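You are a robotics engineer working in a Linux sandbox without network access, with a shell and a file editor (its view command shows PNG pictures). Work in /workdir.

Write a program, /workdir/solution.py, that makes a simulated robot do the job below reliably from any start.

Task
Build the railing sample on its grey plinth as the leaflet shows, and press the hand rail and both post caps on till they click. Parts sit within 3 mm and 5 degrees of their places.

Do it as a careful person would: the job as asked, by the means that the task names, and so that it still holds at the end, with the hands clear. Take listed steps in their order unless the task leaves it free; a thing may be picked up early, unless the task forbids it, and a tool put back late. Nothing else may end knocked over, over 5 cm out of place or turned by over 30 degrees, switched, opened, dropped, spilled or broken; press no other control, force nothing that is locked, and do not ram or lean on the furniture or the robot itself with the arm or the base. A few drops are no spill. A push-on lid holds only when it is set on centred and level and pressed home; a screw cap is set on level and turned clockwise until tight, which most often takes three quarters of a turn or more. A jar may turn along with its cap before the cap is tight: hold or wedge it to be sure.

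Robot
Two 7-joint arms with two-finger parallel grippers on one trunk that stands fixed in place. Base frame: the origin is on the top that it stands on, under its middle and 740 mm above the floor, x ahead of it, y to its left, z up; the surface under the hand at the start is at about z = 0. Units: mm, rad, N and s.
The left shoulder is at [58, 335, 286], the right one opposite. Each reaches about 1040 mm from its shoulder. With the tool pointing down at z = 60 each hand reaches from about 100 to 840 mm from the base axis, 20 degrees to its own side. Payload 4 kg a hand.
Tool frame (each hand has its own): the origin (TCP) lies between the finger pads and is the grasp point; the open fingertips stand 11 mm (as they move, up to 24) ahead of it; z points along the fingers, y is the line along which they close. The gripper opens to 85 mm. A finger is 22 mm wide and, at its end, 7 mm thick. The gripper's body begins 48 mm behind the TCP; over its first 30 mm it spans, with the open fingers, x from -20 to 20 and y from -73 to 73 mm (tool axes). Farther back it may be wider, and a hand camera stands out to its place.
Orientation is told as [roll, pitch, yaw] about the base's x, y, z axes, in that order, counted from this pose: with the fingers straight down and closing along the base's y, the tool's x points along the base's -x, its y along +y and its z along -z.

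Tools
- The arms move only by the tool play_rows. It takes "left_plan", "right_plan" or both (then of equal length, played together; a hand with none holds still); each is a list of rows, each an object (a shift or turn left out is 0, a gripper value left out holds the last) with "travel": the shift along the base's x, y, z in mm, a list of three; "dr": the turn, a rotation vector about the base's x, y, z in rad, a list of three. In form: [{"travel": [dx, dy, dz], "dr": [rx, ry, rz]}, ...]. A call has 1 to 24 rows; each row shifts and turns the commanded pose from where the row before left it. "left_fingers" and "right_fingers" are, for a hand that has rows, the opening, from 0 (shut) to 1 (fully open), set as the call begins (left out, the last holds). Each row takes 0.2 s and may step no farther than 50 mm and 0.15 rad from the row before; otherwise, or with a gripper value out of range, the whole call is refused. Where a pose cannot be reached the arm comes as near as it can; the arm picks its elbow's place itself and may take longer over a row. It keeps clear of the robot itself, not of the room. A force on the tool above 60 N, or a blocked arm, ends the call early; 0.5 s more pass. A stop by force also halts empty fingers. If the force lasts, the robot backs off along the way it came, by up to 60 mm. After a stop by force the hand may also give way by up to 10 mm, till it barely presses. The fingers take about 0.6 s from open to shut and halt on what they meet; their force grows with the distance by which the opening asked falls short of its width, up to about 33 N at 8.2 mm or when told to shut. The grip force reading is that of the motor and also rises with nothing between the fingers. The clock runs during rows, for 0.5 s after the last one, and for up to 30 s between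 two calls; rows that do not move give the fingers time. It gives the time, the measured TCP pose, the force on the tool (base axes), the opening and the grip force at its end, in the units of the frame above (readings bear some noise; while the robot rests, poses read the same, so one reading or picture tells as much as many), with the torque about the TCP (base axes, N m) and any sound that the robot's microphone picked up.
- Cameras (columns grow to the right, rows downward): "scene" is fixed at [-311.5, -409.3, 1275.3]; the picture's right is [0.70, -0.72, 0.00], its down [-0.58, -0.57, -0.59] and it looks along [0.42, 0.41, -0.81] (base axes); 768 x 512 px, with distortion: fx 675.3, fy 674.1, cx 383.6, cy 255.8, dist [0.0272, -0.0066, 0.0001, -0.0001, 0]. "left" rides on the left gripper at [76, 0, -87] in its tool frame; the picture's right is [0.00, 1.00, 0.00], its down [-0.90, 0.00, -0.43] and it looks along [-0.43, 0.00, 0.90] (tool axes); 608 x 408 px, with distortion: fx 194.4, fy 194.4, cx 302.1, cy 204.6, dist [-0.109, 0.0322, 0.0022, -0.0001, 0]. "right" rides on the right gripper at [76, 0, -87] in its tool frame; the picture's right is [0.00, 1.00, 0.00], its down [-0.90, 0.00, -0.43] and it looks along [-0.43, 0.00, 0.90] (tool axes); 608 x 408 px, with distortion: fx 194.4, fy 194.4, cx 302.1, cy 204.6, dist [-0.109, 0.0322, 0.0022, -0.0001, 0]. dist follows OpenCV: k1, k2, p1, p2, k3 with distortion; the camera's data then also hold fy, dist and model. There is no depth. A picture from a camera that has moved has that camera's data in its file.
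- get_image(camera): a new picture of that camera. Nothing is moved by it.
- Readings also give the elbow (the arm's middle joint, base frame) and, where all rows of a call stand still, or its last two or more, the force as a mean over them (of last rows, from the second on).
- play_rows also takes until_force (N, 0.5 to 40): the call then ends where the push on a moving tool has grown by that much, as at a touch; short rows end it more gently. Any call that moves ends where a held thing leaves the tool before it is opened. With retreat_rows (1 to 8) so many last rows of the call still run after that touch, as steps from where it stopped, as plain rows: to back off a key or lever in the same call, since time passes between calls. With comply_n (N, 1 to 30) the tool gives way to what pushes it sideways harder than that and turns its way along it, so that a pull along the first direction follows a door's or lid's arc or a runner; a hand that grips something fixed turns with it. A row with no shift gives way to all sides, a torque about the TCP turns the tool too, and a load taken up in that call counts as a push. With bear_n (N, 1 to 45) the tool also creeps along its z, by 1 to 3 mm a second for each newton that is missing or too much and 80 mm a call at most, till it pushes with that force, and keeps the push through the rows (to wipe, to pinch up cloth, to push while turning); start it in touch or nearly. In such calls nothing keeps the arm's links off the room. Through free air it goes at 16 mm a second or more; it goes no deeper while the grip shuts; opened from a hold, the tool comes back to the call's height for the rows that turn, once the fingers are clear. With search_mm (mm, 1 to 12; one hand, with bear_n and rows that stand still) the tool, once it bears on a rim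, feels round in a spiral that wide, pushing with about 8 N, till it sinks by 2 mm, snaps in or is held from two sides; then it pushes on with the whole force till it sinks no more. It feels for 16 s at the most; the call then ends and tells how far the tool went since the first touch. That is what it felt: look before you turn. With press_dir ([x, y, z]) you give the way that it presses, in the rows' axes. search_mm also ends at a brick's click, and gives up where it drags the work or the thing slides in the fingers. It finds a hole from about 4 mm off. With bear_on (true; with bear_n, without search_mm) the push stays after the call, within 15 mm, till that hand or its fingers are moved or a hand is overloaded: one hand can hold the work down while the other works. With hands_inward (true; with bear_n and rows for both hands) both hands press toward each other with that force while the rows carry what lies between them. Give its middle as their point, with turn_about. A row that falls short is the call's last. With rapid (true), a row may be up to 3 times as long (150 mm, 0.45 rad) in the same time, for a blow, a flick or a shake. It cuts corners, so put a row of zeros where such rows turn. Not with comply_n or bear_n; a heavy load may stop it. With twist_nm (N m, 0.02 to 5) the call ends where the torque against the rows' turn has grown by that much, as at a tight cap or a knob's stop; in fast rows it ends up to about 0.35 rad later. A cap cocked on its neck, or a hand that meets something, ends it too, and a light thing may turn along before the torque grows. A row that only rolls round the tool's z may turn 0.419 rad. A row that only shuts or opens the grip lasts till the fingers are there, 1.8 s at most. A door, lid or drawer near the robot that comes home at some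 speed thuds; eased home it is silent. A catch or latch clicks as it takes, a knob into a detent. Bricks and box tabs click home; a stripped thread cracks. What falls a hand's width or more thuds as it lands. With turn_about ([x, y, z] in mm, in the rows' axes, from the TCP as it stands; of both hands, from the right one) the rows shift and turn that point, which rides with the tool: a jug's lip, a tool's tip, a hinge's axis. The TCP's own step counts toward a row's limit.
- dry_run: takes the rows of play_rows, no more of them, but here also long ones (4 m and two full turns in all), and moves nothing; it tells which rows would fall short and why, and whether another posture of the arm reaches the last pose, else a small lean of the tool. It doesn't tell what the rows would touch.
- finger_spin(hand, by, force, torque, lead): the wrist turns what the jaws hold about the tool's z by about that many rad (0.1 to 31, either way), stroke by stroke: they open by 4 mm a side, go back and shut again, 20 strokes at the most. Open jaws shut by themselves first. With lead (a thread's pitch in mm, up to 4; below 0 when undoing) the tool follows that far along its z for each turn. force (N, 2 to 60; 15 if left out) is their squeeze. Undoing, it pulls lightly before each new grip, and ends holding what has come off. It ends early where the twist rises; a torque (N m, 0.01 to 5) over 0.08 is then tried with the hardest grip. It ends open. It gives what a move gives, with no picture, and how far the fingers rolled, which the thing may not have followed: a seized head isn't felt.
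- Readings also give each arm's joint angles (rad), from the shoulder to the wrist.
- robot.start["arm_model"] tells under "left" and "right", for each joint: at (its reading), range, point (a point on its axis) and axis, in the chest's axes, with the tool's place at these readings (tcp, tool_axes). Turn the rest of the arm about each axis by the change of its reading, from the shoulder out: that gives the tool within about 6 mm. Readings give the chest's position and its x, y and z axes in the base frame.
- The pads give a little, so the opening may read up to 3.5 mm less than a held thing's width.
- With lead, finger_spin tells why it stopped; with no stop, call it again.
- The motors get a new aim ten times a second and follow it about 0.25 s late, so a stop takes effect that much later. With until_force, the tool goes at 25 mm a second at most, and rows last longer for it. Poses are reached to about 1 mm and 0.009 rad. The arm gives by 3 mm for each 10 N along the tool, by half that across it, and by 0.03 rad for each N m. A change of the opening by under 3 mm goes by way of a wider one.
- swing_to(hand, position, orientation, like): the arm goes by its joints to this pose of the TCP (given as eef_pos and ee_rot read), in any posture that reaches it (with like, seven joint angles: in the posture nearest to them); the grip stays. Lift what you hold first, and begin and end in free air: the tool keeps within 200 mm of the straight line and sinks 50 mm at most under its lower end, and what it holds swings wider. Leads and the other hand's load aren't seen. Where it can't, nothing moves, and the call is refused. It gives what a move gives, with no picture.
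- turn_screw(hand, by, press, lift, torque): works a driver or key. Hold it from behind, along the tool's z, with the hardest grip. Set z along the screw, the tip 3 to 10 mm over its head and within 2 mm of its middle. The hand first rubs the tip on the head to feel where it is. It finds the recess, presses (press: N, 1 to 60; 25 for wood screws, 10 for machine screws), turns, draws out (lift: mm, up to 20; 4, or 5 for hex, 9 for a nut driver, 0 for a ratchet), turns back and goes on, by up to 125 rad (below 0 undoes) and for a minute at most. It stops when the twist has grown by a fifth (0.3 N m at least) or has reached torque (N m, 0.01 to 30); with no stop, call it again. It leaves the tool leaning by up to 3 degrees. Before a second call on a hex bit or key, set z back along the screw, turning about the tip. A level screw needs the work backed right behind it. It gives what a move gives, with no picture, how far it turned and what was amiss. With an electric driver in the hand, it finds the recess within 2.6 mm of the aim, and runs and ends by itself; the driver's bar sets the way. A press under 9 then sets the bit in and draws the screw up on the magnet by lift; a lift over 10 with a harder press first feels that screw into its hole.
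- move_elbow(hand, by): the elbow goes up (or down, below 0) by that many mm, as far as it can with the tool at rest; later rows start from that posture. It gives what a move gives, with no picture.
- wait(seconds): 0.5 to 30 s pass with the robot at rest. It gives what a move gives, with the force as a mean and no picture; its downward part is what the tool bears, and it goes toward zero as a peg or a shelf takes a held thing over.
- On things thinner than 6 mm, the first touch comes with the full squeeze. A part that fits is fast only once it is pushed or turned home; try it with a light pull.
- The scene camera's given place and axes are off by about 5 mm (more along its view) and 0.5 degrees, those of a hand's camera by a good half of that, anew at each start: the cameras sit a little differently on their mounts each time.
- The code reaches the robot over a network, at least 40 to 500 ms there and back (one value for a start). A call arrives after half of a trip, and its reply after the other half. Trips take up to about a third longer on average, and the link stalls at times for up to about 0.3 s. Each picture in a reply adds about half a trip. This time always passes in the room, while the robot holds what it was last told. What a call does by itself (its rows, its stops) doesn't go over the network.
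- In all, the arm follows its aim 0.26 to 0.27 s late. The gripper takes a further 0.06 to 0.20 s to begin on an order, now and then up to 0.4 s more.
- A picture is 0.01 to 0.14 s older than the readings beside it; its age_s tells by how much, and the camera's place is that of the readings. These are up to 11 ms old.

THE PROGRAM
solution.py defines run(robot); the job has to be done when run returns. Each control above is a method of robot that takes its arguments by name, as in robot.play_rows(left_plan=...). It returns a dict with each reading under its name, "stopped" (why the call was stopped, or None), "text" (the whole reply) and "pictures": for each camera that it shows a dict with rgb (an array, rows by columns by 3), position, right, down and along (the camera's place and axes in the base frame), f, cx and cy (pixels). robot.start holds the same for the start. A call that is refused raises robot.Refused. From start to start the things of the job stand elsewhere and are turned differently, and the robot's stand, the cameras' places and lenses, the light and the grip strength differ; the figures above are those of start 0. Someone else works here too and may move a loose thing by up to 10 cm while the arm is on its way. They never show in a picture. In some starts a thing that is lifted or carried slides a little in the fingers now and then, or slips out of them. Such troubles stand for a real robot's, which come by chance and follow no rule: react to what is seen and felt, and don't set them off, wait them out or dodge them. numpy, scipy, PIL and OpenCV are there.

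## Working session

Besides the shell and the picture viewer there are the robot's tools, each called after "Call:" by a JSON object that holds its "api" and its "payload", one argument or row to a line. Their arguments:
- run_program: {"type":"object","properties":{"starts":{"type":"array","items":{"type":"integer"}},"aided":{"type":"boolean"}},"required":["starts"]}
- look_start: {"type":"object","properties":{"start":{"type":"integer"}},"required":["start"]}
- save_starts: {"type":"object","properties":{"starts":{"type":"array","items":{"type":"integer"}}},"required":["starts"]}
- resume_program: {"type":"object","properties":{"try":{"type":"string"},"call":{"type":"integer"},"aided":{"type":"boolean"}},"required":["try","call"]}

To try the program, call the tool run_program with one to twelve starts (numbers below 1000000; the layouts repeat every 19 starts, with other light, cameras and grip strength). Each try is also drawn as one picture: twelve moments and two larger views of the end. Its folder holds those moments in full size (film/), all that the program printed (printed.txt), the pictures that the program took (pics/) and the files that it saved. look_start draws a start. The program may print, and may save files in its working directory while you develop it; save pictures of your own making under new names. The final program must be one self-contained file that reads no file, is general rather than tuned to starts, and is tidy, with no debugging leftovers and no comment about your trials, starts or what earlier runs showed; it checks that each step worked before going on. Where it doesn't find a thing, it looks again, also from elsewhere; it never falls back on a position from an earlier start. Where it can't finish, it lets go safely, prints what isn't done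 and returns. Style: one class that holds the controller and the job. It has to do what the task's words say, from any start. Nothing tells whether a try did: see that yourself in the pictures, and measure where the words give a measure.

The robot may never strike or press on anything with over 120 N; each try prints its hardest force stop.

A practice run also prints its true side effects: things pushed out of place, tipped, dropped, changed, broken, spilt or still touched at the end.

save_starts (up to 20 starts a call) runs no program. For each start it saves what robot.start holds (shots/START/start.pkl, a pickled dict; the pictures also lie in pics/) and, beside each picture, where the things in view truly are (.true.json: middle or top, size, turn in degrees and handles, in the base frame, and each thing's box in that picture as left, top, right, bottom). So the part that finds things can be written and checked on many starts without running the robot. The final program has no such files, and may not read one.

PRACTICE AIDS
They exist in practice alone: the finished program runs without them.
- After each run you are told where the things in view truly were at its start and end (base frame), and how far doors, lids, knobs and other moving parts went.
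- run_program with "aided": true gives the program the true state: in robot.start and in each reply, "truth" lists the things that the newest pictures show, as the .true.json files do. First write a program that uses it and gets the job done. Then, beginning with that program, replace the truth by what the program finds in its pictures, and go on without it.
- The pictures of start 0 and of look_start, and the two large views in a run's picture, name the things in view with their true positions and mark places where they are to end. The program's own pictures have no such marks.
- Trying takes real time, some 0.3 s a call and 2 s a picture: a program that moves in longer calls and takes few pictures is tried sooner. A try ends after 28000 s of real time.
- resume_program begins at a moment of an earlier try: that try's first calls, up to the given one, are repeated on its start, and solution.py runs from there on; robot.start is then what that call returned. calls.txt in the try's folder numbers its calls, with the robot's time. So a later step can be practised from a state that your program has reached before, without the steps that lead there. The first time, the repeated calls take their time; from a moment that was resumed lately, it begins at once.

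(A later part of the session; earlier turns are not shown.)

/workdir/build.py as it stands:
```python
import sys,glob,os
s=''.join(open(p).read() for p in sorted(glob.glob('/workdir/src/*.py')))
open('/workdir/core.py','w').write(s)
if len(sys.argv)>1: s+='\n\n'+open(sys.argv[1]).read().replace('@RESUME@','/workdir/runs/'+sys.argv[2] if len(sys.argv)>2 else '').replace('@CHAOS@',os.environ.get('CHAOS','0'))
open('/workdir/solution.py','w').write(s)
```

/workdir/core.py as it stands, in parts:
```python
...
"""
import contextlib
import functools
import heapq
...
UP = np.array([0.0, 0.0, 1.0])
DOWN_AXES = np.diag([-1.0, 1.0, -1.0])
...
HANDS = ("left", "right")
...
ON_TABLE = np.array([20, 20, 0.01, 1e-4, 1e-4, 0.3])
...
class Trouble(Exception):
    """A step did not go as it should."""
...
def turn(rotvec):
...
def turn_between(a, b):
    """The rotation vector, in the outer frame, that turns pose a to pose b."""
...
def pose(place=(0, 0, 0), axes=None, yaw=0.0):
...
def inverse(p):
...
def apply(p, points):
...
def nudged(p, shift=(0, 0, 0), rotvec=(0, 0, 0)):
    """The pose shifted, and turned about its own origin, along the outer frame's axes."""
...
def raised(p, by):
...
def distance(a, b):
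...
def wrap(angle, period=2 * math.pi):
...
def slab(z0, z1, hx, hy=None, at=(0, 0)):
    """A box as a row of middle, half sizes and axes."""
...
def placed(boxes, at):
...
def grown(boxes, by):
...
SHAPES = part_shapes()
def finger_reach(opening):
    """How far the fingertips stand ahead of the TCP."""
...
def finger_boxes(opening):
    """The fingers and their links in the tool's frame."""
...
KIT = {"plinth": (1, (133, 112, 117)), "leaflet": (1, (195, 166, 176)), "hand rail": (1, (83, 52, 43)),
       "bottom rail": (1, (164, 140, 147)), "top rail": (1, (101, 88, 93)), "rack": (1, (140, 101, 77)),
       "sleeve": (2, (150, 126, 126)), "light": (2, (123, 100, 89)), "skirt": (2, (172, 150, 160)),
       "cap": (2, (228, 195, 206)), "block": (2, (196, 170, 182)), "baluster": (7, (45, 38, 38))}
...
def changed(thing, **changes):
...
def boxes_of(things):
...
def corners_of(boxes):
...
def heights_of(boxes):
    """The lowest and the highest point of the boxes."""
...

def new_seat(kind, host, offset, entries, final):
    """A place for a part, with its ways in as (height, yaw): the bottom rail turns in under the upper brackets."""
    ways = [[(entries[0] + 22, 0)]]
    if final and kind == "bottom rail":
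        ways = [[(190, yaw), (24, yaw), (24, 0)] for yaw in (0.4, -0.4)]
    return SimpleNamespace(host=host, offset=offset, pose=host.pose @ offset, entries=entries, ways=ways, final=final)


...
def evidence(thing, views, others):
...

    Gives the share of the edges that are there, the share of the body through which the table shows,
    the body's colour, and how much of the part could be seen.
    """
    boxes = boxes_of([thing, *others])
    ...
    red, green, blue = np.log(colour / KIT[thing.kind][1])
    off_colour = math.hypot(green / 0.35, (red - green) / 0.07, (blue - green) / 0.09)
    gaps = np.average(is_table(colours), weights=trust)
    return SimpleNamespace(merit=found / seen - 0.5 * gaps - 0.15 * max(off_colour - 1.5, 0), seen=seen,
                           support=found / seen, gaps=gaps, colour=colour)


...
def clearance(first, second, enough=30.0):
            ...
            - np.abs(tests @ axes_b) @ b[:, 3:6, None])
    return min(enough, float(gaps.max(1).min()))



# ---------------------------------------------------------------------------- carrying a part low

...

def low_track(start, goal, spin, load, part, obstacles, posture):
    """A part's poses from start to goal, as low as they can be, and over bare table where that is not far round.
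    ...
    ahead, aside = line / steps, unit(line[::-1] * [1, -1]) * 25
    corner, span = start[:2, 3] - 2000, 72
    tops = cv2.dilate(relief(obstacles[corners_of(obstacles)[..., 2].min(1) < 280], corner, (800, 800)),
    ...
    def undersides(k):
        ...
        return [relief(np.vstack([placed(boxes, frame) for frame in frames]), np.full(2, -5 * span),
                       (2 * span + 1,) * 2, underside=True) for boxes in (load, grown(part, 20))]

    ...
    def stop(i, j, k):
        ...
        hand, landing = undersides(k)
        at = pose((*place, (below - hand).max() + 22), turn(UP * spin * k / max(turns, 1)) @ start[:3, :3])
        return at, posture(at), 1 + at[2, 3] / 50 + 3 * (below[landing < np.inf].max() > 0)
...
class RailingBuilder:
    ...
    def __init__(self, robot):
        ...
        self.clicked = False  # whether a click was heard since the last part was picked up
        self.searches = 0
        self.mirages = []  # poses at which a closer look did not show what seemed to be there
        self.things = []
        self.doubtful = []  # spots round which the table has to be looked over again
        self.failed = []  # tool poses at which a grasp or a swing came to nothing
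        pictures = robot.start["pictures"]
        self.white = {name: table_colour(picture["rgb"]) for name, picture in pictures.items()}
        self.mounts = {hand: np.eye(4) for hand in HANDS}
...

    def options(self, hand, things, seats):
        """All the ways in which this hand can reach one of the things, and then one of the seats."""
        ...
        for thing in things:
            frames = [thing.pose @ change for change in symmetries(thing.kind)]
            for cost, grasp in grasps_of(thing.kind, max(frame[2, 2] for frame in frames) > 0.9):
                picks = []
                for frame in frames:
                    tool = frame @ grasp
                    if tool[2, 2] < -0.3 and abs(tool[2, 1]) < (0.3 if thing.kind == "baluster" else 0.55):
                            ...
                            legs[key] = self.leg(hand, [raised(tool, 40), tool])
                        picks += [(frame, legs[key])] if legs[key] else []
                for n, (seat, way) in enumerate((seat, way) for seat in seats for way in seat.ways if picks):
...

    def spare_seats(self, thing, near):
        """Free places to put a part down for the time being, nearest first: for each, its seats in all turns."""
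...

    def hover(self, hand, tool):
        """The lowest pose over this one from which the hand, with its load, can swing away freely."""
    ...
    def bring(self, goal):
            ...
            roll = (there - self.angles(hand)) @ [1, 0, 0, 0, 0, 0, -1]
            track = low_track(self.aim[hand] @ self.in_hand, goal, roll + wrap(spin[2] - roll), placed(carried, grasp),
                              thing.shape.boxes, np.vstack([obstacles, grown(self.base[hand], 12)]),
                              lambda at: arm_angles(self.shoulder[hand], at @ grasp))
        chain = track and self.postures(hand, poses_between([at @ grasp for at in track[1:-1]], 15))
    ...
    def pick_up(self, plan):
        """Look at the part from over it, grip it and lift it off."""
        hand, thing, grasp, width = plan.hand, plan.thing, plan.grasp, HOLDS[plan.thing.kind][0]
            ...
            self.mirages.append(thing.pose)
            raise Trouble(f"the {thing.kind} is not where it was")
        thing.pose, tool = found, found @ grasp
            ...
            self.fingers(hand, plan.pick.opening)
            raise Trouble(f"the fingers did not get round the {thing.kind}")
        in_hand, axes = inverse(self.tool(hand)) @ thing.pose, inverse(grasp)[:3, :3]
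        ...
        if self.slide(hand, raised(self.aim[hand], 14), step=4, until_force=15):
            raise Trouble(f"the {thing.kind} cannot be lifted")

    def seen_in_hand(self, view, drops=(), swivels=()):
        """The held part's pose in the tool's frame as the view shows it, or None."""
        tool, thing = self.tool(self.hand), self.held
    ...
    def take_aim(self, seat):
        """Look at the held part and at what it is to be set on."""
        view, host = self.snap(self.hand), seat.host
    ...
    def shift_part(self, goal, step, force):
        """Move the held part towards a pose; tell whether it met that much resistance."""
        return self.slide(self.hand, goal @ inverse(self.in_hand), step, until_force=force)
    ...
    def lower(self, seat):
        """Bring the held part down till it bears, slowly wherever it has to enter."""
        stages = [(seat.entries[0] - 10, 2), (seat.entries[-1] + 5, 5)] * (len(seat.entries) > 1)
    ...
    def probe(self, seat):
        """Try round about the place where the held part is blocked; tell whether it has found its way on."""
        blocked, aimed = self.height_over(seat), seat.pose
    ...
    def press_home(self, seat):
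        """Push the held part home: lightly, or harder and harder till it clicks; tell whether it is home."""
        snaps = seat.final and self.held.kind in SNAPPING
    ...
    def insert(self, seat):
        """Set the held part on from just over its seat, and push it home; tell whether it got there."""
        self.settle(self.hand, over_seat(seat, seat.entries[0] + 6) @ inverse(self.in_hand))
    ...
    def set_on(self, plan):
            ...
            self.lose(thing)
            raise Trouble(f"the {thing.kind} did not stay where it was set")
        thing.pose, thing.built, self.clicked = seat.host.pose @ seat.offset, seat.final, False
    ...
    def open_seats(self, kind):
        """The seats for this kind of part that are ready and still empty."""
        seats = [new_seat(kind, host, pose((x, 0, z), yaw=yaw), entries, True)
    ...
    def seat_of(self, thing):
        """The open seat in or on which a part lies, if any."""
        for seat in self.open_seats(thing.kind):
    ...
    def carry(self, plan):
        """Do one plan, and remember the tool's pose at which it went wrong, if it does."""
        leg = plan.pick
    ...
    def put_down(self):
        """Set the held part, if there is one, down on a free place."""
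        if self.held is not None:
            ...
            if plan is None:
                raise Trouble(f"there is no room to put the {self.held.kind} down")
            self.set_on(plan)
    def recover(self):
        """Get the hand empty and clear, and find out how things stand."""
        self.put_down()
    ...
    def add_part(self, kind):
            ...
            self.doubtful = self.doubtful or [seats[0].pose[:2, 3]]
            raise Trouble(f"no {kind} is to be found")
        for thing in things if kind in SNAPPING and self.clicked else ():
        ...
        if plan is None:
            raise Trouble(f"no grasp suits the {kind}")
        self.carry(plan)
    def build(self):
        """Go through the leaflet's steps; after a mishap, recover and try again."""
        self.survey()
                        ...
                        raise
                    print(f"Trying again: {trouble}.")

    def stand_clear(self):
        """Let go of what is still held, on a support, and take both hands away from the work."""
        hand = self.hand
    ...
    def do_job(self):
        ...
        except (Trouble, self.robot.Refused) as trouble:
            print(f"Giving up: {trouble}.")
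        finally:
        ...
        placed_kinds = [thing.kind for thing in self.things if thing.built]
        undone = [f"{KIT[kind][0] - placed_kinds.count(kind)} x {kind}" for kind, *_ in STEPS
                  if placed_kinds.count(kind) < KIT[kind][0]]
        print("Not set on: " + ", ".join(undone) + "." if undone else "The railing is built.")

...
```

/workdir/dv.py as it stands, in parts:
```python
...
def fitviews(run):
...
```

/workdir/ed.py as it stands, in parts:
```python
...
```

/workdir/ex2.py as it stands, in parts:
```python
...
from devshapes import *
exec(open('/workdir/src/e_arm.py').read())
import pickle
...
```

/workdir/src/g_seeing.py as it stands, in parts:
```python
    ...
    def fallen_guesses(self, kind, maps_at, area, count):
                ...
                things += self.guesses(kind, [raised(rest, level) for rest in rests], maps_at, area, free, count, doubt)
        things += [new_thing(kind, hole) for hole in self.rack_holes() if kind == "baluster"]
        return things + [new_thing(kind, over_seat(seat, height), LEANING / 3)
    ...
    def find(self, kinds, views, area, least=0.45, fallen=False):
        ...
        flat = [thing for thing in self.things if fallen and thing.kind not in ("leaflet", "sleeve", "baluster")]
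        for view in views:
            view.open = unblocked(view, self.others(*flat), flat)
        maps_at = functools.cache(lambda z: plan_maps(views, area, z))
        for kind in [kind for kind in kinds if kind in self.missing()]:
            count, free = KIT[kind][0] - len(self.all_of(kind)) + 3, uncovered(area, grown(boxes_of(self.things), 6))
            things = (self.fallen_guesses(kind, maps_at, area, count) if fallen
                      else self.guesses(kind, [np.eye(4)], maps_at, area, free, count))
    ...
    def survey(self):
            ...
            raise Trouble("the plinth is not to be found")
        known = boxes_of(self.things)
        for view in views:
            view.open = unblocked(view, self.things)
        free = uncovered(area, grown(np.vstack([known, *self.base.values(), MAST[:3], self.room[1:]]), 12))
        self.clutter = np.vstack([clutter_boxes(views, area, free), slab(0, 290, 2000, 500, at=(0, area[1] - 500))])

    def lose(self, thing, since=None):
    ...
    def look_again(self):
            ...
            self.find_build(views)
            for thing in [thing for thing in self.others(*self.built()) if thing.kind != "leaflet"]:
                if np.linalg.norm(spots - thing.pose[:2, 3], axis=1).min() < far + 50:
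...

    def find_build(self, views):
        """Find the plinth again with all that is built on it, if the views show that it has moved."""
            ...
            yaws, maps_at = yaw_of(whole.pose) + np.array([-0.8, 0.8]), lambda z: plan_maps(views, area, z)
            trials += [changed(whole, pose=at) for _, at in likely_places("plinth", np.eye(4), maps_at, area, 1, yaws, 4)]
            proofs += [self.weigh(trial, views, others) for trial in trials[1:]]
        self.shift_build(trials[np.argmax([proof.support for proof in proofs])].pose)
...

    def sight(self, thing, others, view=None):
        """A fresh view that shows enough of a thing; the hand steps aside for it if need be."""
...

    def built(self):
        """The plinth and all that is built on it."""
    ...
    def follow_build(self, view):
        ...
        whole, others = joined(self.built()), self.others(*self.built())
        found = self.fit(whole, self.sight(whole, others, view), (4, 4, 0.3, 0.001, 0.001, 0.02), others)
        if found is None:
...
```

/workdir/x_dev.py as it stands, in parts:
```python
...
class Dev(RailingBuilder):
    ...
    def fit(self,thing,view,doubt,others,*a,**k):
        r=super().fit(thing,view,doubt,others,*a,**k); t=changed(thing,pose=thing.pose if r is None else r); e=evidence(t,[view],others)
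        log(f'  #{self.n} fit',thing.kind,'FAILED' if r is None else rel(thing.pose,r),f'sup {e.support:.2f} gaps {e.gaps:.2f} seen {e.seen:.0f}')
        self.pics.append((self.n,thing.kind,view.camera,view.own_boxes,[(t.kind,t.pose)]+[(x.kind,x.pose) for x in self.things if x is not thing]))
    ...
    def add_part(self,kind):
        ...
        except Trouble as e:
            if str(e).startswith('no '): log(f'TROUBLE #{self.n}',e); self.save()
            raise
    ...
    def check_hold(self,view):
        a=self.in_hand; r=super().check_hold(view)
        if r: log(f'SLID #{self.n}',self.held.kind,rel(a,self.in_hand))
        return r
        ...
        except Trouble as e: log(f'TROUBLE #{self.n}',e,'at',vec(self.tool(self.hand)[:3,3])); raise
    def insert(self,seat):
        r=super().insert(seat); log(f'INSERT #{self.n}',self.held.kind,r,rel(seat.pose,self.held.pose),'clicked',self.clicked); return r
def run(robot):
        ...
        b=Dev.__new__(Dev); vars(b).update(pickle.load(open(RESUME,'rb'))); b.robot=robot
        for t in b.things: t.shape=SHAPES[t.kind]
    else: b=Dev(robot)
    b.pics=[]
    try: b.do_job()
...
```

```bash
cd /workdir; rm -rf src_v4; cp -r src src_v4; cat > e1.py <<'E'
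from ed import *
# ---- evidence: colour of the glossy black balusters
sub('src/d_find.py','''    off_colour = math.hypot(green / 0.35, (red - green) / 0.07, (blue - green) / 0.09)
''','''    tint = math.hypot((red - green) / 0.07, (blue - green) / 0.09)
    off_colour = math.hypot(green / 0.35, 0 if thing.kind == "baluster" else tint)  # glossy black takes any tint
''')
sub('src/d_find.py','''    Gives the share of the edges that are there, the share of the body through which the table shows,
    the body's colour, and how much of the part could be seen.
''','''    Gives how much of the part could be seen, the share of its edges that are there (support),
    that less the share through which the table shows (presence), and that less a wrong colour (merit).
''')
sub('src/d_find.py','''    gaps = np.average(is_table(colours), weights=trust)
    return SimpleNamespace(merit=found / seen - 0.5 * gaps - 0.15 * max(off_colour - 1.5, 0), seen=seen,
                           support=found / seen, gaps=gaps, colour=colour)
''','''    presence = found / seen - 0.5 * np.average(is_table(colours), weights=trust)
    return SimpleNamespace(seen=seen, support=found / seen, presence=presence,
                           merit=presence - 0.15 * max(off_colour - 1.5, 0))
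''')
# ---- shapes
sub('src/b_shapes.py','''def new_seat(kind, host, offset, entries, final):
    """A place for a part, with its ways in as (height, yaw): the bottom rail turns in under the upper brackets."""
    ways = [[(entries[0] + 22, 0)]]
    if final and kind == "bottom rail":
        ways = [[(190, yaw), (24, yaw), (24, 0)] for yaw in (0.4, -0.4)]
    return SimpleNamespace(host=host, offset=offset, pose=host.pose @ offset, entries=entries, ways=ways, final=final)
''','''def headroom(kind):
    """The gap under a carried part: more than it can slide in the fingers."""
    return max(22, heights_of(SHAPES[kind].boxes)[1] - HOLDS[kind][1] + 3)


def final_seat(kind, host, offset, entries):
    """A part's place, with its ways in as (height, yaw): the bottom rail turns in under the upper brackets."""
    ways = [[(entries[0] + headroom(kind), 0)]]
    if kind == "bottom rail":
        ways = [[(195, yaw), (24, yaw), (24, 0)] for yaw in (0.4, -0.4)]
    return SimpleNamespace(host=host, offset=offset, pose=host.pose @ offset, entries=entries, ways=ways)


def spare_seat(kind, at):
    """A place on the table for the time being."""
    return SimpleNamespace(host=None, pose=at, ways=[[(headroom(kind), 0)]])


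def middle_of(thing):
    return apply(thing.pose, UP * heights_of(thing.shape.boxes)[1] / 2)
''')
sub('src/e_arm.py','def low_track(start, goal, spin, load, part, obstacles, posture):','def low_track(kind, start, goal, spin, load, obstacles, posture):')
sub('src/e_arm.py','for boxes in (load, grown(part, 20))]','for boxes in (load, grown(SHAPES[kind].boxes, 20))]')
sub('src/e_arm.py','(below - hand).max() + 22)','(below - hand).max() + gap)')
sub('src/e_arm.py','corner, span = start[:2, 3] - 2000, 72','corner, span, gap = start[:2, 3] - 2000, 72, headroom(kind)')
sub('src/e_arm.py','''max(1).min()))



# ---''','''max(1).min()))


# ---''')
sub('src/f_motion.py','''        self.searches = 0
''','''        self.searches = self.regrips = 0
''')
# ---- seeing
sub('src/g_seeing.py','''        known = boxes_of(self.things)
        for view in views:
            view.open = unblocked(view, self.things)
        free = uncovered(area, grown(np.vstack([known, *self.base.values(), MAST[:3], self.room[1:]]), 12))
        self.clutter = np.vstack([clutter_boxes(views, area, free), slab(0, 290, 2000, 500, at=(0, area[1] - 500))])
''','''        self.clutter = np.vstack([self.unknown(views, area), slab(0, 290, 2000, 500, at=(0, area[1] - 500))])

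    def unknown(self, views, area):
        """Boxes over whatever stands in the area besides the things that are known."""
        for view in views:
            view.open = unblocked(view, self.things)
        known = np.vstack([boxes_of(self.things), *self.base.values(), MAST[:3], self.room[1:]])
        return clutter_boxes(views, area, uncovered(area, grown(known, 12)))
''')
between('src/g_seeing.py','''            for thing in [thing for thing in self.others(*self.built()) if thing.kind != "leaflet"]:''','    def find_build','''            for thing in self.others(*self.built(), *self.all_of("leaflet")):
                if np.linalg.norm(spots - thing.pose[:2, 3], axis=1).min() < far + 50:
                    before, proof = thing.pose, self.weigh(thing, views, self.others(thing))
                    if proof.seen <= 12 or proof.presence < 0.5:
                        thing.pose = before
                    if proof.seen > 12 and proof.presence < 0.35:
                        self.things = self.others(thing)
            self.find([kind for kind in KIT if kind != "leaflet"], views, area,
                      max(0.45, least - 0.05 * self.searches), fallen=True)
            if self.all_found():
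                self.doubtful, self.searches = [], 0
                return
        raise Trouble("not to be found: " + ", ".join(self.missing()))

''')
sub('src/g_seeing.py','''        self.clutter = np.vstack([self.unknown(views, area), slab(0, 290, 2000, 500, at=(0, area[1] - 500))])

    def unknown(self, views, area):
        """Boxes over whatever stands in the area besides the things that are known."""
        for view in views:
            view.open = unblocked(view, self.things)
        known = np.vstack([boxes_of(self.things), *self.base.values(), MAST[:3], self.room[1:]])
        return clutter_boxes(views, area, uncovered(area, grown(known, 12)))
''','''        for view in views:
            view.open = unblocked(view, self.things)
        known = np.vstack([boxes_of(self.things), *self.base.values(), MAST[:3], self.room[1:]])
        self.clutter = np.vstack([clutter_boxes(views, area, uncovered(area, grown(known, 12))),
                                  slab(0, 290, 2000, 500, at=(0, area[1] - 500))])
''')
sub('src/g_seeing.py','''            trials += [changed(whole, pose=at) for _, at in likely_places("plinth", np.eye(4), maps_at, area, 1, yaws, 4)]
''','''            places = likely_places("plinth", np.eye(4), maps_at, area, 1, yaws, 4)
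            trials += [changed(whole, pose=at) for _, at in places]
''')
between('src/g_seeing.py','    def sight(','    def built(','''    def sight(self, thing, others, enough, view=None):
        """A fresh view that shows enough of a thing; the hand steps aside for it if need be."""
        hand, start = self.hand, self.aim[self.hand]
        carried, obstacles = self.carried(hand), self.obstacles(hand)
        views = [view or self.snap(hand)]
        for step in ((0, 70, -20), (0, -70, -20), (-60, 0, -20), (60, 0, -20), (0, 0, -70)):
            if evidence(thing, views[-1:], others).seen > enough:
                break
            path = [raised(start, 20), nudged(start, np.r_[(start[:3, :3] @ step)[:2], -step[2]])]
            chain = self.postures(hand, poses_between(path, 15))
            if chain and self.gap(hand, chain, carried, obstacles) > 8 and self.follow(hand, path):
                views.append(self.snap(hand))
                self.follow(hand, [path[0], start])
        return max(views, key=lambda view: evidence(thing, [view], others).seen)

    def fit(self, thing, view, doubt, others, axes=np.eye(3), reaches=(6, 4, 2.5, 2), starts=None):
        """The pose of a thing in a fresh view, or None if the view does not show it about where it should be."""
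        if starts is None:
            starts = [nudged(thing.pose, side * 4 * axes[:, k]) for k in range(3) if doubt[k] >= 4 for side in (-1, 1)]
        best, highest = None, 0.42
        for start in [thing.pose] + starts:
            trial = changed(thing, pose=start, doubt=np.array(doubt), doubt_axes=axes)
            refine([trial], [view], others, reaches)
            proof = evidence(trial, [view], others)
            merit = (proof.support + proof.presence) / 2 - 0.04 * (start is not thing.pose)
            if merit > highest and proof.seen > 4:
                best, highest = trial.pose, merit
        return best

''')
sub('src/g_seeing.py','self.sight(whole, others, view)','self.sight(whole, others, 130, view)')
# ---- planning
sub('src/h_plan.py','''            frames = [thing.pose @ change for change in symmetries(thing.kind)]
            for cost, grasp in grasps_of(thing.kind, max(frame[2, 2] for frame in frames) > 0.9):
                picks = []
                for frame in frames:
''','''            twins = [changed(thing, pose=thing.pose @ change) for change in symmetries(thing.kind)]
            frames = [self.grip_frame(twin) for twin in twins]
            for cost, grasp in grasps_of(thing.kind, max(frame[2, 2] for frame in frames) > 0.9):
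                picks = []
                for twin, frame in zip(twins, frames):
''')
sub('src/h_plan.py','picks += [(frame, legs[key])] if legs[key] else []','picks += [(twin.pose, legs[key])] if legs[key] else []')
sub('src/h_plan.py','''    def options(self, hand, things, seats):''','''    def grip_frame(self, thing):
        """The pose for which a part is gripped: its own, but level for a skirt that hangs askew round its post."""
        seat = thing.kind == "skirt" and self.seat_of(thing)
        if not seat:
            return thing.pose
        level = min((seat.pose @ change for change in symmetries("skirt")),
                    key=lambda at: np.linalg.norm(turn_between(at, thing.pose)))
        return nudged(level, middle_of(thing) - middle_of(changed(thing, pose=level)))

    def options(self, hand, things, seats):''')
between('src/h_plan.py','    def spare_seats(','    def hover(','''    def standing(self, thing):
        """All that stands on the table besides this thing."""
        return np.vstack([self.room[1:], self.clutter, MAST[:3], *self.base.values(), boxes_of(self.others(thing))])

    def spare_seats(self, thing, rests, near):
        """Free places to put a part down in one of these ways, nearest first: for each, its seats in all turns."""
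        boxes = self.standing(thing)
        spots = np.mgrid[150:self.far_x - 80:60, -500:self.far_y - 100:60].reshape(2, -1).T
        for rest in rests:
            yaws = np.arange(0, 2 * math.pi / (min(thing.shape.turns, 8) if rest[2, 2] > 0.5 else 1), math.pi / 4)
            found = 0
            for spot in sorted(spots, key=lambda spot: math.dist(spot, near)):
                places = [pose((*spot, 0), yaw=yaw) @ rest for yaw in yaws if found < 12]
                places = [place for place in places if clearance(placed(thing.shape.boxes, place), boxes) > 25]
                if places:
                    found += 1
                    yield [spare_seat(thing.kind, place) for place in places]

    def plan_stopover(self, things, seats):
        """A plan to put a part down where, and how, one of the hands can take it on to its seat."""
        for thing in things:
            here = thing.pose
            rests = [np.eye(4)] + [rest for rest in fallen_poses(thing.kind) if rest[2, 2] > here[2, 2] + 0.5]
            for spares in self.spare_seats(thing, rests, (here[:2, 3] + seats[0].pose[:2, 3]) / 2):
                useful = []
                for spare in spares:
                    thing.pose = spare.pose
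                    useful += [spare] if spare.pose[2, 2] < 0.5 or self.plan([thing], seats) else []
                thing.pose = here
                plan = self.plan([thing], [spare for spare in useful if not self.has_failed(spare.pose)])
                if plan:
                    return plan
        return None

    def plan_put_down(self):
        """A plan to put the held part down, turned as little as may be."""
        hand, thing, grasp = self.hand, self.held, inverse(self.in_hand)
        changes = symmetries(thing.kind)
        rests = sorted([np.eye(4)] + fallen_poses(thing.kind),
                       key=lambda rest: -max((rest @ change)[2, :3] @ thing.pose[2, :3] for change in changes))
        for spares in self.spare_seats(thing, rests, thing.pose[:2, 3]):
            seats = [changed(spare, pose=spare.pose @ change) for spare in spares for change in changes
                     if not self.has_failed(spare.pose)]
            for seat in sorted(seats, key=lambda seat: np.linalg.norm(turn_between(thing.pose, seat.pose)))[:8]:
                put = self.leg(hand, [over_seat(seat, *step) @ grasp for step in seat.ways[0] + [(10, 0)]])
                if put:
                    put.opening, _ = self.finger_room(hand, put, thing)
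                if put and put.opening:
                    return SimpleNamespace(hand=hand, seat=seat, way=seat.ways[0], put=put)
        return None

    def has_failed(self, place):
        return any(math.dist(place[:2, 3], spot) < 30 for spot in self.bad_spots)

    def plan_drag(self, thing):
        """A plan to draw a part into the open with the shut fingertips on its top, or None."""
        boxes, around = boxes_of([thing]), self.standing(thing)
        around = around[corners_of(around)[..., 2].max(1) > heights_of(boxes)[0] + 3]
        options = []
        for bearing in np.arange(12) * math.pi / 6:
            shift = turn(UP * bearing)[:, 0] * 55
            gaps = [clearance(placed(boxes, pose(shift * share)), around, 40) for share in np.linspace(0, 1, 8)]
            if min(gaps) < min(gaps[0], 3) - 1.5:
                continue
            for hand, yaw, pitch in itertools.product(HANDS, np.arange(8) * math.pi / 4, (0, 0.3, -0.3, 0.6, -0.6)):
                axes = turn(UP * yaw) @ turn((0, pitch, 0)) @ DOWN_AXES
                tool = pose(middle_of(thing) + UP * (3 + 11 * abs(pitch)) - finger_reach(0) * axes[:, 2], axes)
                leg = self.leg(hand, [raised(tool, 40), tool, nudged(tool, shift)])
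                if leg:
                    options.append((leg.cost + 4 * abs(pitch) - gaps[-1] / 4, hand, leg))
        for _, hand, leg in sorted(options, key=lambda option: option[0]):
            chain = self.postures(hand, poses_between(leg.tools + [raised(leg.tools[-1], 60)], 12))
            if chain and self.gap(hand, chain, hand_boxes(0), self.obstacles(hand, [thing], other_arm=False)) > 3:
                room = grown(np.vstack([arm_and_hand(self.shoulder[hand], angles) for angles in leg.chain]), 20)
                if self.parking(other_hand(hand), room) is not None:
                    return SimpleNamespace(hand=hand, thing=thing, leg=leg, room=room)
        return None

''')
sub('src/h_plan.py','''            track = low_track(self.aim[hand] @ self.in_hand, goal, roll + wrap(spin[2] - roll), placed(carried, grasp),
                              thing.shape.boxes, np.vstack([obstacles, grown(self.base[hand], 12)]),
''','''            track = low_track(thing.kind, self.aim[hand] @ self.in_hand, goal, roll + wrap(spin[2] - roll),
                              placed(carried, grasp), np.vstack([obstacles, grown(self.base[hand], 12)]),
''')
sub('src/f_motion.py','''        self.failed = []  # tool poses at which a grasp or a swing came to nothing
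''','''        self.failed = []  # tool poses at which a grasp or a swing came to nothing
        self.bad_spots = []  # spare places that could not be got to
''')
E
python e1.py
cat > src/i_handle.py <<'E'

    # ------------------------------------------------------------------------ picking up

    def pick_up(self, plan):
        """Look at the part from over it, grip it and lift it off."""
        hand, thing, grasp, width = plan.hand, plan.thing, plan.grasp, HOLDS[plan.thing.kind][0]
        thing.pose, tool = plan.frame, plan.pick.tools[-1]
        self.fingers(hand, plan.pick.opening)
        tips = heights_of(placed(finger_boxes(plan.pick.opening), tool))[0]
        clear = min(heights_of(boxes_of([thing]))[1] - tips, 45) + 8
        self.approach(hand, raised(tool, clear + (70 if "rail" in thing.kind else 6)))
        racked = thing.kind == "baluster" and thing.pose[2, 2] > 0.9
        found = self.fit(thing, self.snap(hand), (4, 4, 0.01, 1e-4, 1e-4, 1e-4) if racked else ON_TABLE,
                         self.others(thing))
        if found is None:
            self.lose(thing)
            self.mirages.append(thing.pose)
            raise Trouble(f"the {thing.kind} is not where it was")
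        thing.pose = found
        tool = self.grip_frame(thing) @ grasp
        self.settle(hand, raised(tool, clear))
        if (self.slide(hand, tool, step=4, until_force=5) or self.force(hand) > 4
                or abs(self.fingers(hand, 0) - width) > 2.5):
            self.lose(thing)
            self.fingers(hand, plan.pick.opening)
            raise Trouble(f"the fingers did not get round the {thing.kind}")
        in_hand, axes = inverse(self.tool(hand)) @ thing.pose, inverse(grasp)[:3, :3]
        axes = turn((0, Rotation.from_matrix(in_hand[:3, :3] @ axes.T).as_rotvec()[1], 0)) @ axes
        self.held, self.in_hand, self.clicked = thing, pose(in_hand[:3, 3] * (1, 0, 1), axes), False
        seen = self.seen_in_hand(self.snap(hand), [], (1, 0.5, 1, 0.01, 0.02, 0.01), (3, 2, 2))
        self.gripped = self.in_hand if seen is None else seen
        if self.slide(hand, raised(self.aim[hand], 14), step=4, until_force=15):
            raise Trouble(f"the {thing.kind} cannot be lifted")

    def seen_in_hand(self, view, starts, doubt, reaches):
        """The held part's pose in the tool's frame as the view shows it, or None."""
        tool, thing = self.tool(self.hand), self.held
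        found = self.fit(thing, view, doubt, self.others(thing), tool[:3, :3], reaches, starts)
        return None if found is None else inverse(tool) @ found

    def check_hold(self, view):
        """Allow for what the part has slid in the fingers since it was last seen there, and tell how far that is."""
        tool, thing, before = self.tool(self.hand), self.held, self.gripped
        starts = [raised(thing.pose, -drop) for drop in np.arange(-6, headroom(thing.kind), 3)]
        starts += [nudged(thing.pose, side * tool[:3, 0] - drop * UP) for side in (-6, 6) for drop in (0, 10, 20)]
        starts += [tool @ pose(axes=turn((0, angle, 0))) @ self.in_hand for angle in (-0.3, -0.2, -0.1, 0.1, 0.2, 0.3)]
        now = self.seen_in_hand(view, starts, (4, 0.5, 4, 0.01, 0.15, 0.01), (6, 4, 2.5, 2))
        if now is None:
            return math.inf
        old, new = (evidence(changed(thing, pose=tool @ at), [view], self.others(thing)) for at in (before, now))
        if new.support < old.support + 0.1:
            return 0.0
        self.in_hand, self.gripped = now @ inverse(before) @ self.in_hand, now
        thing.pose = tool @ self.in_hand
        return np.linalg.norm(apply(now, thing.shape.points) - apply(before, thing.shape.points), axis=1).max()

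    def trust_hold(self, view):
        """Tell whether the part has slid a little in the fingers; one that has slid far is to be gripped anew."""
        slid = self.check_hold(view)
        if slid > 4 and self.regrips < 2:
            self.regrips += 1
            raise Trouble(f"the {self.held.kind} has slid in the fingers")
        return 0 < slid < math.inf

    def drag(self, plan):
        """Draw a part into the open, where the fingers can get round it."""
        hand, thing, (_, start, end) = plan.hand, plan.thing, plan.leg.tools
        self.failed.append(end)
        self.park(other_hand(hand), plan.room)
        self.fingers(hand, 0)
        self.approach(hand, raised(start, min(heights_of(boxes_of([thing]))[1] - middle_of(thing)[2], 40) + 8))
        self.lose(thing, nudged(thing.pose, (end - start)[:3, 3]))
        if self.slide(hand, start, step=2, until_force=4):
            self.slide(hand, raised(self.tool(hand), -2))
        self.slide(hand, nudged(self.aim[hand], (end - start)[:3, 3]), step=4, until_force=15)

    # ------------------------------------------------------------------------ setting on

    def take_aim(self, seat):
        """Look at the held part and at what it is to be set on."""
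        view, host = self.snap(self.hand), seat.host
        self.trust_hold(view)
        self.follow_build(view)
        if host.kind != "plinth":
            found = self.fit(host, view, (1, 1, 0.1, 0.002, 0.002, 0.01), self.others(host), reaches=(3, 2, 2))
            host.pose = host.pose if found is None else found
        seat.pose = host.pose @ seat.offset

    def shift_part(self, goal, step, force):
        """Move the held part towards a pose; tell whether it met that much resistance."""
        return self.slide(self.hand, goal @ inverse(self.in_hand), step, until_force=force)

    def feel_down(self, seat, height):
        """Lower the held part slowly till it bears: a rail more gently, lest a touch at its end swivel it."""
        return self.shift_part(over_seat(seat, height), *((0.7, 2) if "rail" in self.held.kind else (1.7, 5)))

    def height_over(self, seat):
        return self.held.pose[2, 3] - seat.pose[2, 3]

    def lower(self, seat):
        """Bring the held part down till it bears, slowly wherever it has to enter."""
        first, last = seat.entries[0] - 8, seat.entries[-1] + 5
        if self.height_over(seat) > first > last and self.feel_down(seat, first):
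            return
        if self.height_over(seat) > last + 3 and self.shift_part(over_seat(seat, last), 5, 5):
            return
        self.feel_down(seat, -6)

    def probe(self, seat):
        """Try round about the place where the held part is blocked; tell whether it has found its way on."""
        blocked, aimed = self.height_over(seat), seat.pose
        ring = [(1, 0), (-1, 0), (0, 1), (0, -1), (0.7, 0.7), (-0.7, -0.7), (0.7, -0.7), (-0.7, 0.7)]
        for radius, (x, y) in itertools.product((1.3, 2.6), ring):
            seat.pose = aimed @ pose((radius * x, radius * y, 0))
            self.shift_part(over_seat(seat, blocked + 2.5), 1.5, 4)
            self.feel_down(seat, blocked - 6)
            if self.clicked or self.height_over(seat) < blocked - 2.5:
                return True
        seat.pose = aimed
        return False

    def press_home(self, seat):
        """Push the held part home: lightly, or harder and harder till it clicks; tell whether it is home."""
        snaps = self.held.kind in SNAPPING
        for force in (12, 18, 25) if snaps else (10,):
            self.shift_part(over_seat(seat, -force / 2 - 6), 1.5, force)
            if self.clicked:
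                break
        return self.clicked or not snaps

    def insert(self, seat):
        """Set the held part on from just over its seat, and push it home; tell whether it got there."""
        self.settle(self.hand, over_seat(seat, seat.entries[0] + 6) @ inverse(self.in_hand))
        for _ in range(5):
            self.lower(seat)
            if self.clicked or self.height_over(seat) < (4.5 if self.held.kind in SNAPPING else 2.5):
                return self.press_home(seat)
            if not (self.trust_hold(self.snap(self.hand)) or self.probe(seat)):
                break
        return self.clicked

    def back_out(self, trail):
        """Take the hand back through these poses, from its present height on."""
        for tool in trail[::-1]:
            if tool[2, 3] > self.tool(self.hand)[2, 3] - 5:
                self.slide(self.hand, tool, 5, until_force=8)

    def work_in(self, seat, way):
        """Take the held part from over its seat along its way in; back out if it does not get home."""
        trail = [over_seat(seat, *step) @ inverse(self.in_hand) for step in way]
        try:
            for _ in range(2):
                if len(way) > 1 and self.height_over(seat) > way[1][0] + 20:
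                    self.shift_part(over_seat(seat, *way[1]), 6, 4)
                self.take_aim(seat)
                if not any(self.shift_part(over_seat(seat, *step), 4, 4) for step in way[1:]) and self.insert(seat):
                    return
                blocked = self.height_over(seat)
                self.back_out(trail[1:] or trail)
            for skirt in self.all_of("skirt") if self.held.kind == "sleeve" and blocked < 25 else ():
                skirt.built &= distance(skirt.pose, seat.pose) > 20  # it is in the way, and has to be set anew
            raise Trouble(f"the {self.held.kind} does not go on")
        except Trouble:
            if self.held is not None:
                self.back_out(trail)
            raise

    def let_go(self, plan, doubt):
        """Open the fingers, draw back, and see where the part has stayed."""
        thing, self.held = self.held, None
        self.fingers(plan.hand, plan.put.opening)
        self.withdraw(plan.hand, 60)
        thing.pose, others = plan.seat.pose, self.others(thing)
        view = self.sight(thing, others, 45 if thing.kind == "skirt" else 12)
        found = self.fit(thing, view, doubt, others)
        if found is None:
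            self.lose(thing)
            raise Trouble(f"the {thing.kind} did not stay where it was set")
        thing.pose = found
        return view

    def set_on(self, plan):
        """Carry the held part to its seat, set it on, let go, and see that it sits right."""
        thing, seat = self.held, plan.seat
        if self.seat_of(thing):
            self.shift_part(over_seat(seat, *plan.way[-1]), 5, 8)
        else:
            self.bring(over_seat(seat, *plan.way[0]))
        self.work_in(seat, plan.way)
        view = self.let_go(plan, (3, 3, 3, 0.03, 0.03, 0.05))
        self.follow_build(view)
        home = seat.host.pose @ seat.offset
        off = inverse(home) @ thing.pose
        most = 2.0 if thing.kind == "skirt" else 4.0
        if not self.clicked and (off[2, 3] > most or math.hypot(*off[:2, 3]) > 5 or math.acos(off[2, 2]) > most / 55):
            raise Trouble(f"the {thing.kind} does not sit right")
        thing.pose, thing.built, self.clicked, self.regrips = home, True, False, 0

    def set_down(self, plan):
        """Carry the held part to a spare place, lower it till it bears, and let go."""
        try:
            self.bring(over_seat(plan.seat, *plan.way[0]))
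        except Trouble:
            self.bad_spots.append(plan.seat.pose[:2, 3])
            raise
        self.check_hold(self.snap(plan.hand))
        self.shift_part(over_seat(plan.seat, -20), 2.5, 5)
        self.let_go(plan, ON_TABLE)

    # ------------------------------------------------------------------------ the job

    def open_seats(self, kind):
        """The seats for this kind of part that are ready and still empty."""
        seats = [final_seat(kind, host, pose((x, 0, z), yaw=yaw), entries)
                 for part, host_kind, places, entries in STEPS if part == kind for x, z, yaw in places
                 for host in self.all_of(host_kind) if host.built or host_kind == "plinth"]
        return [seat for seat in seats
                if not any(thing.built and distance(thing.pose, seat.pose) < 12 for thing in self.all_of(kind))]

    def seat_of(self, thing):
        """The open seat in or on which a part lies, if any."""
        upright = max((thing.pose @ change)[2, 2] for change in symmetries(thing.kind))
        for seat in self.open_seats(thing.kind):
            offset = middle_of(thing) - middle_of(changed(thing, pose=seat.pose))
            if math.hypot(*offset[:2]) < 7 and -4 < offset[2] < seat.entries[0] + 18 and upright > 0.8:
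                return seat
        return None

    def carry(self, plan):
        """Do one plan, and remember the tool's pose at which it went wrong, if it does."""
        leg = plan.pick
        try:
            self.park(other_hand(plan.hand), plan.room)
            self.pick_up(plan)
            leg = plan.put
            (self.set_on if plan.seat.host else self.set_down)(plan)
        except Trouble:
            self.failed.append(leg.tools[-1])
            raise

    def put_down(self):
        """Set the held part, if there is one, down on a free place."""
        if self.held is not None:
            plan = self.plan_put_down()
            if plan is None:
                raise Trouble(f"there is no room to put the {self.held.kind} down")
            self.set_down(plan)

    def recover(self):
        """Get the hand empty and clear, and find out how things stand."""
        self.put_down()
        self.withdraw(self.hand, 30)
        if self.doubtful:
            self.look_again()

    def add_part(self, kind):
        """Set one part of this kind on, or bring it to where it can be taken from; one on the plinth comes first."""
        things, seats = [thing for thing in self.all_of(kind) if not thing.built], self.open_seats(kind)
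        if not things:
            self.doubtful = self.doubtful or [seats[0].pose[:2, 3]]
            raise Trouble(f"no {kind} is to be found")
        things = [thing for thing in things if clearance(boxes_of([thing]), boxes_of(self.built())) < 10][:1] or things
        seat = self.seat_of(things[0])
        if seat and self.clicked:
            things[0].pose, things[0].built, self.clicked = seat.pose, True, False
        elif plan := self.plan(things, [seat] if seat else seats) or self.plan_stopover(things, seats):
            self.carry(plan)
        elif plan := self.plan_drag(things[0]):
            self.drag(plan)
            raise Trouble(f"the {kind} had to be drawn into the open")
        else:
            self.mirages.append(things[0].pose)
            self.lose(things[0])
            raise Trouble(f"no grasp suits the {kind}")

    def build(self):
        """Go through the leaflet's steps; after a mishap, recover and try again."""
        self.survey()
        troubles, unsettled = collections.Counter(), False
        while kind := next((kind for kind, *_ in STEPS if self.open_seats(kind)), None):
            try:
                if unsettled:
                    self.recover()
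                else:
                    self.add_part(kind)
                unsettled = False
            except (Trouble, self.robot.Refused) as trouble:
                troubles[kind] += 1
                unsettled = True
                if troubles[kind] > 8 + KIT[kind][0]:
                    raise
                print(f"Trying again: {trouble}.")

    def stand_clear(self):
        """Let go of what is still held, on a support, and take both hands away from the work."""
        hand = self.hand
        with contextlib.suppress(Trouble, self.robot.Refused):
            self.put_down()
        if self.held is not None:
            width, self.held = HOLDS[self.held.kind][0], None
            self.slide(hand, raised(self.tool(hand), 20 - self.tool(hand)[2, 3]), step=5, until_force=4)
            self.fingers(hand, width + 10)
        with contextlib.suppress(Trouble, self.robot.Refused):
            self.withdraw(hand, 30)
            self.park(hand)

    def do_job(self):
        try:
            self.build()
        except (Trouble, self.robot.Refused) as trouble:
            print(f"Giving up: {trouble}.")
        finally:
            self.stand_clear()
        placed_kinds = [thing.kind for thing in self.things if thing.built]
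        undone = [f"{KIT[kind][0] - placed_kinds.count(kind)} x {kind}" for kind, *_ in STEPS
                  if placed_kinds.count(kind) < KIT[kind][0]]
        print("Not set on: " + ", ".join(undone) + "." if undone else "The railing is built.")


def run(robot):
    RailingBuilder(robot).do_job()
E
python - <<'E'
from ed import *
sub('src/a_head.py','import contextlib\n','import collections\nimport contextlib\n')
sub('x_dev.py',"gaps {e.gaps:.2f}","gaps {2*(e.support-e.presence):.2f}")
sub('x_dev.py',"if r: log(f'SLID #{self.n}',self.held.kind,rel(a,self.in_hand))","if r: log(f'SLID #{self.n}',self.held.kind,round(r,1),rel(a,self.in_hand))")
sub('x_dev.py',"if str(e).startswith('no '):","if str(e).startswith('no ') or 'drawn' in str(e):")
sub('x_dev.py',"        for t in b.things: t.shape=SHAPES[t.kind]\n","        for t in b.things: t.shape=SHAPES[t.kind]\n        for k,v in dict(regrips=0,bad_spots=[]).items(): vars(b).setdefault(k,v)\n")
sub('dv.py',"    for t in b.things: t.shape=SHAPES[t.kind]\n","    for t in b.things: t.shape=SHAPES[t.kind]\n    for k,v in dict(regrips=0,bad_spots=[]).items(): vars(b).setdefault(k,v)\n")
sub('x_dev.py',"    def insert(self,seat):","""    def set_on(self,plan):
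        t=self.held; self.last=None
        try: super().set_on(plan)
        finally:
            if self.last is not None: log(f'SITS #{self.n}',t.kind,rel(plan.seat.host.pose@plan.seat.offset,self.last),t.built)
    def let_go(self,plan,doubt):
        t=self.held; r=super().let_go(plan,doubt); self.last=t.pose; return r
    def set_down(self,plan):
        log(f'SETDOWN #{self.n}',self.held.kind,vec(plan.seat.pose[:3,3]),vec(plan.seat.pose[2,:3])); super().set_down(plan)
    def drag(self,plan):
        log(f'DRAG #{self.n}',plan.thing.kind,plan.hand,[vec(t[:3,3]) for t in plan.leg.tools],vec(plan.leg.tools[0][:3,2])); super().drag(plan)
    def insert(self,seat):""")
E
python build.py; grep -n "new_seat\|\.final\|\.gaps" core.py
```

```text
(no output)
```

```bash
cd /workdir; python - <<'E'
from ed import *
sub('src/i_handle.py','''        if self.seat_of(thing):
            self.shift_part(over_seat(seat, *plan.way[-1]), 5, 8)''','''        if math.dist(middle_of(thing)[:2], seat.pose[:2, 3]) < 10:
            self.shift_part(over_seat(seat, *plan.way[-1]), 5, 8)''')
sub('src/i_handle.py','math.acos(off[2, 2]) > most / 55','off[2, 2] < math.cos(most / 55)')
sub('src/i_handle.py','''        self.put_down()
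        self.withdraw(self.hand, 30)''','''        self.put_down()
        self.withdraw(self.hand, 45)''')
sub('src/g_seeing.py','''        raise Trouble("not to be found: " + ", ".join(self.missing()))
''','''        if self.searches < 3:
            raise Trouble("not to be found: " + ", ".join(self.missing()))
''')
E
python build.py; cat > t22.py <<'E'
from dv import *
import re
num=r'\(([-\d. ]+)\)\(([-\d. ]+)\)'
def P(m): return pose(np.array(m[1].split(),float),turn(np.radians(np.array(m[2].split(),float))))
for run in sys.argv[1:]:
    b=loadb(sorted(glob.glob(f'runs/{run}/state_*.pkl'))[0]); F=fitviews(run); L=open(f'runs/{run}/log.txt').read().split('\n')
    fi=0; fresh=False; holding=None; out=[]
    for l in L:
        if 'fingers=0 ' in l: fresh=True; hand='left' if ' l fingers' in l else 'right'; nchk=0
        elif 'fingers=' in l: holding=None; fresh=False
        if ' fit ' not in l: continue
        n,k,v,T=F[fi]; fi+=1
        tool=v.camera@inverse(b.mounts[hand if 'hand' in dir() else 'left'])@inverse(b.camera_seat); b.tool=lambda h:tool
        m=re.search(num,l); t=T[0]
        if fresh:
            fresh=False; holding=k
            if m: t.pose=t.pose@inverse(P(m))
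            b.held,b.things,b.in_hand=t,T,inverse(tool)@t.pose
            s=b.seen_in_hand(v,[],(1, 0.5, 1, 0.01, 0.02, 0.01), (3, 2, 2)); b.gripped=b.in_hand if s is None else s
            ref=(b.in_hand,b.gripped)
            if s is None or distance(s,b.in_hand)>2.2: out.append(f'REF#{n} {k} '+('None' if s is None else str((s-b.in_hand)[:3,3].round(1))))
        elif holding==k and nchk<1:
            nchk+=1; b.in_hand,b.gripped=ref; t.pose=tool@b.in_hand; b.held,b.things=t,T
            r=b.check_hold(v)
            if r: out.append(f'#{n} {k} {r:.1f} {(b.in_hand-ref[0])[:3,3].round(1)}')
    print(run,*out,sep='; ')
E
time python t22.py 018_start{1,3,4,5,9,12,13,14,15,17} 015_start{0,2,7,10}
```

```text
018_start1; #264 sleeve 1.0 [ 0.1 -0.3  0.1]
018_start3
018_start4; #97 block 1.9 [-1.2  0.   1.2]; #413 baluster 1.7 [-1.7  0.2 -0.2]
018_start5; #87 skirt 3.1 [0.5 0.1 1.3]; #305 baluster 18.2 [ 3.6  0.1 17.5]
018_start9; #70 skirt 2.9 [0.2 0.1 1.2]; #176 sleeve 31.2 [-29.8   0.6   7.7]
018_start12; #70 skirt 1.1 [-0.7  0.  -0.1]
018_start13; #39 skirt 3.5 [-1.5 -0.   1. ]; #295 baluster 7.1 [-0.4  0.1  6.9]; #338 baluster 9.6 [-0.5  0.1  9.5]; #359 top rail 0.8 [-0.1  0.  -0.4]
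018_start14; #66 skirt 1.2 [-0.9  0.2  0.4]; #91 skirt 7.7 [ 2.6 -0.1  5.3]; #523 sleeve 3.2 [0.7 0.3 2.9]; #1183 sleeve 14.1 [ 4.6 -0.5 13.2]
018_start15; #89 skirt 1.0 [-0.6  0.   0.1]; #325 baluster 2.0 [-0.5  0.2  1.1]; #347 baluster 3.1 [-0.2  0.1  2.1]; #502 top rail 2.0 [-0.   0.  -0.4]
018_start17; #114 skirt 6.0 [ 3.6 -0.2 -2.5]; #510 hand rail 3.7 [0.  0.1 2. ]; #556 light 12.7 [ 9.1  0.  -3.9]
015_start0; REF#92 skirt None; #95 skirt 1.5 [ 1.  -0.3  0.7]
015_start2; #159 sleeve 1.4 [ 0.3  0.1 -0.4]; #280 baluster 2.2 [ 0.1 -0.1  1.9]; #370 baluster 1.1 [0.9 0.  0.4]; #390 baluster 2.2 [-2.1  0.   0.4]
015_start7; #82 block 1.7 [-0.4  0.7  0.8]; #125 sleeve 0.8 [ 0.  -0.1 -0.2]; #147 sleeve 1.0 [-0.2  0.   0.3]; #313 baluster 2.7 [0.2 0.1 1.9]; #382 hand rail 3.1 [0.2 0.2 1.4]; #448 hand rail 1.5 [-0.1  0.1  1.1]
015_start10; #209 bottom rail 4.2 [ 0.2 -0.   4. ]; #232 baluster 12.7 [ 1.8  0.3 12.6]
real	2m47.287s
user	2m43.387s
sys	0m2.760s
```

```bash
cd /workdir; sed -e "s/            if r: out.append/            if r>5: ims.extend([draw(v,[changed(t,pose=tool@b.gripped)],2,(182,70,422,350)),draw(v,[changed(t,pose=tool@ref[1])],2,(182,70,422,350))])\n            if r: out.append/" -e "s/^import re/import re; ims=[]/" -e "s/elif holding==k and nchk<1:/elif holding==k and nchk<1 and n in (176,114,556,305):/" t22.py > t23.py; echo "mont([np.clip(i*1.4,0,255).astype(np.uint8) for i in ims],4,'v/m.png',0.8)" >> t23.py; python t23.py 018_start{9,17,5}
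```

```text
018_start9; #176 sleeve 31.2 [-29.8   0.6   7.7]
018_start17; #114 skirt 6.0 [ 3.6 -0.2 -2.5]; #556 light 12.7 [ 9.1  0.  -3.9]
018_start5; #305 baluster 18.2 [ 3.6  0.1 17.5]
```

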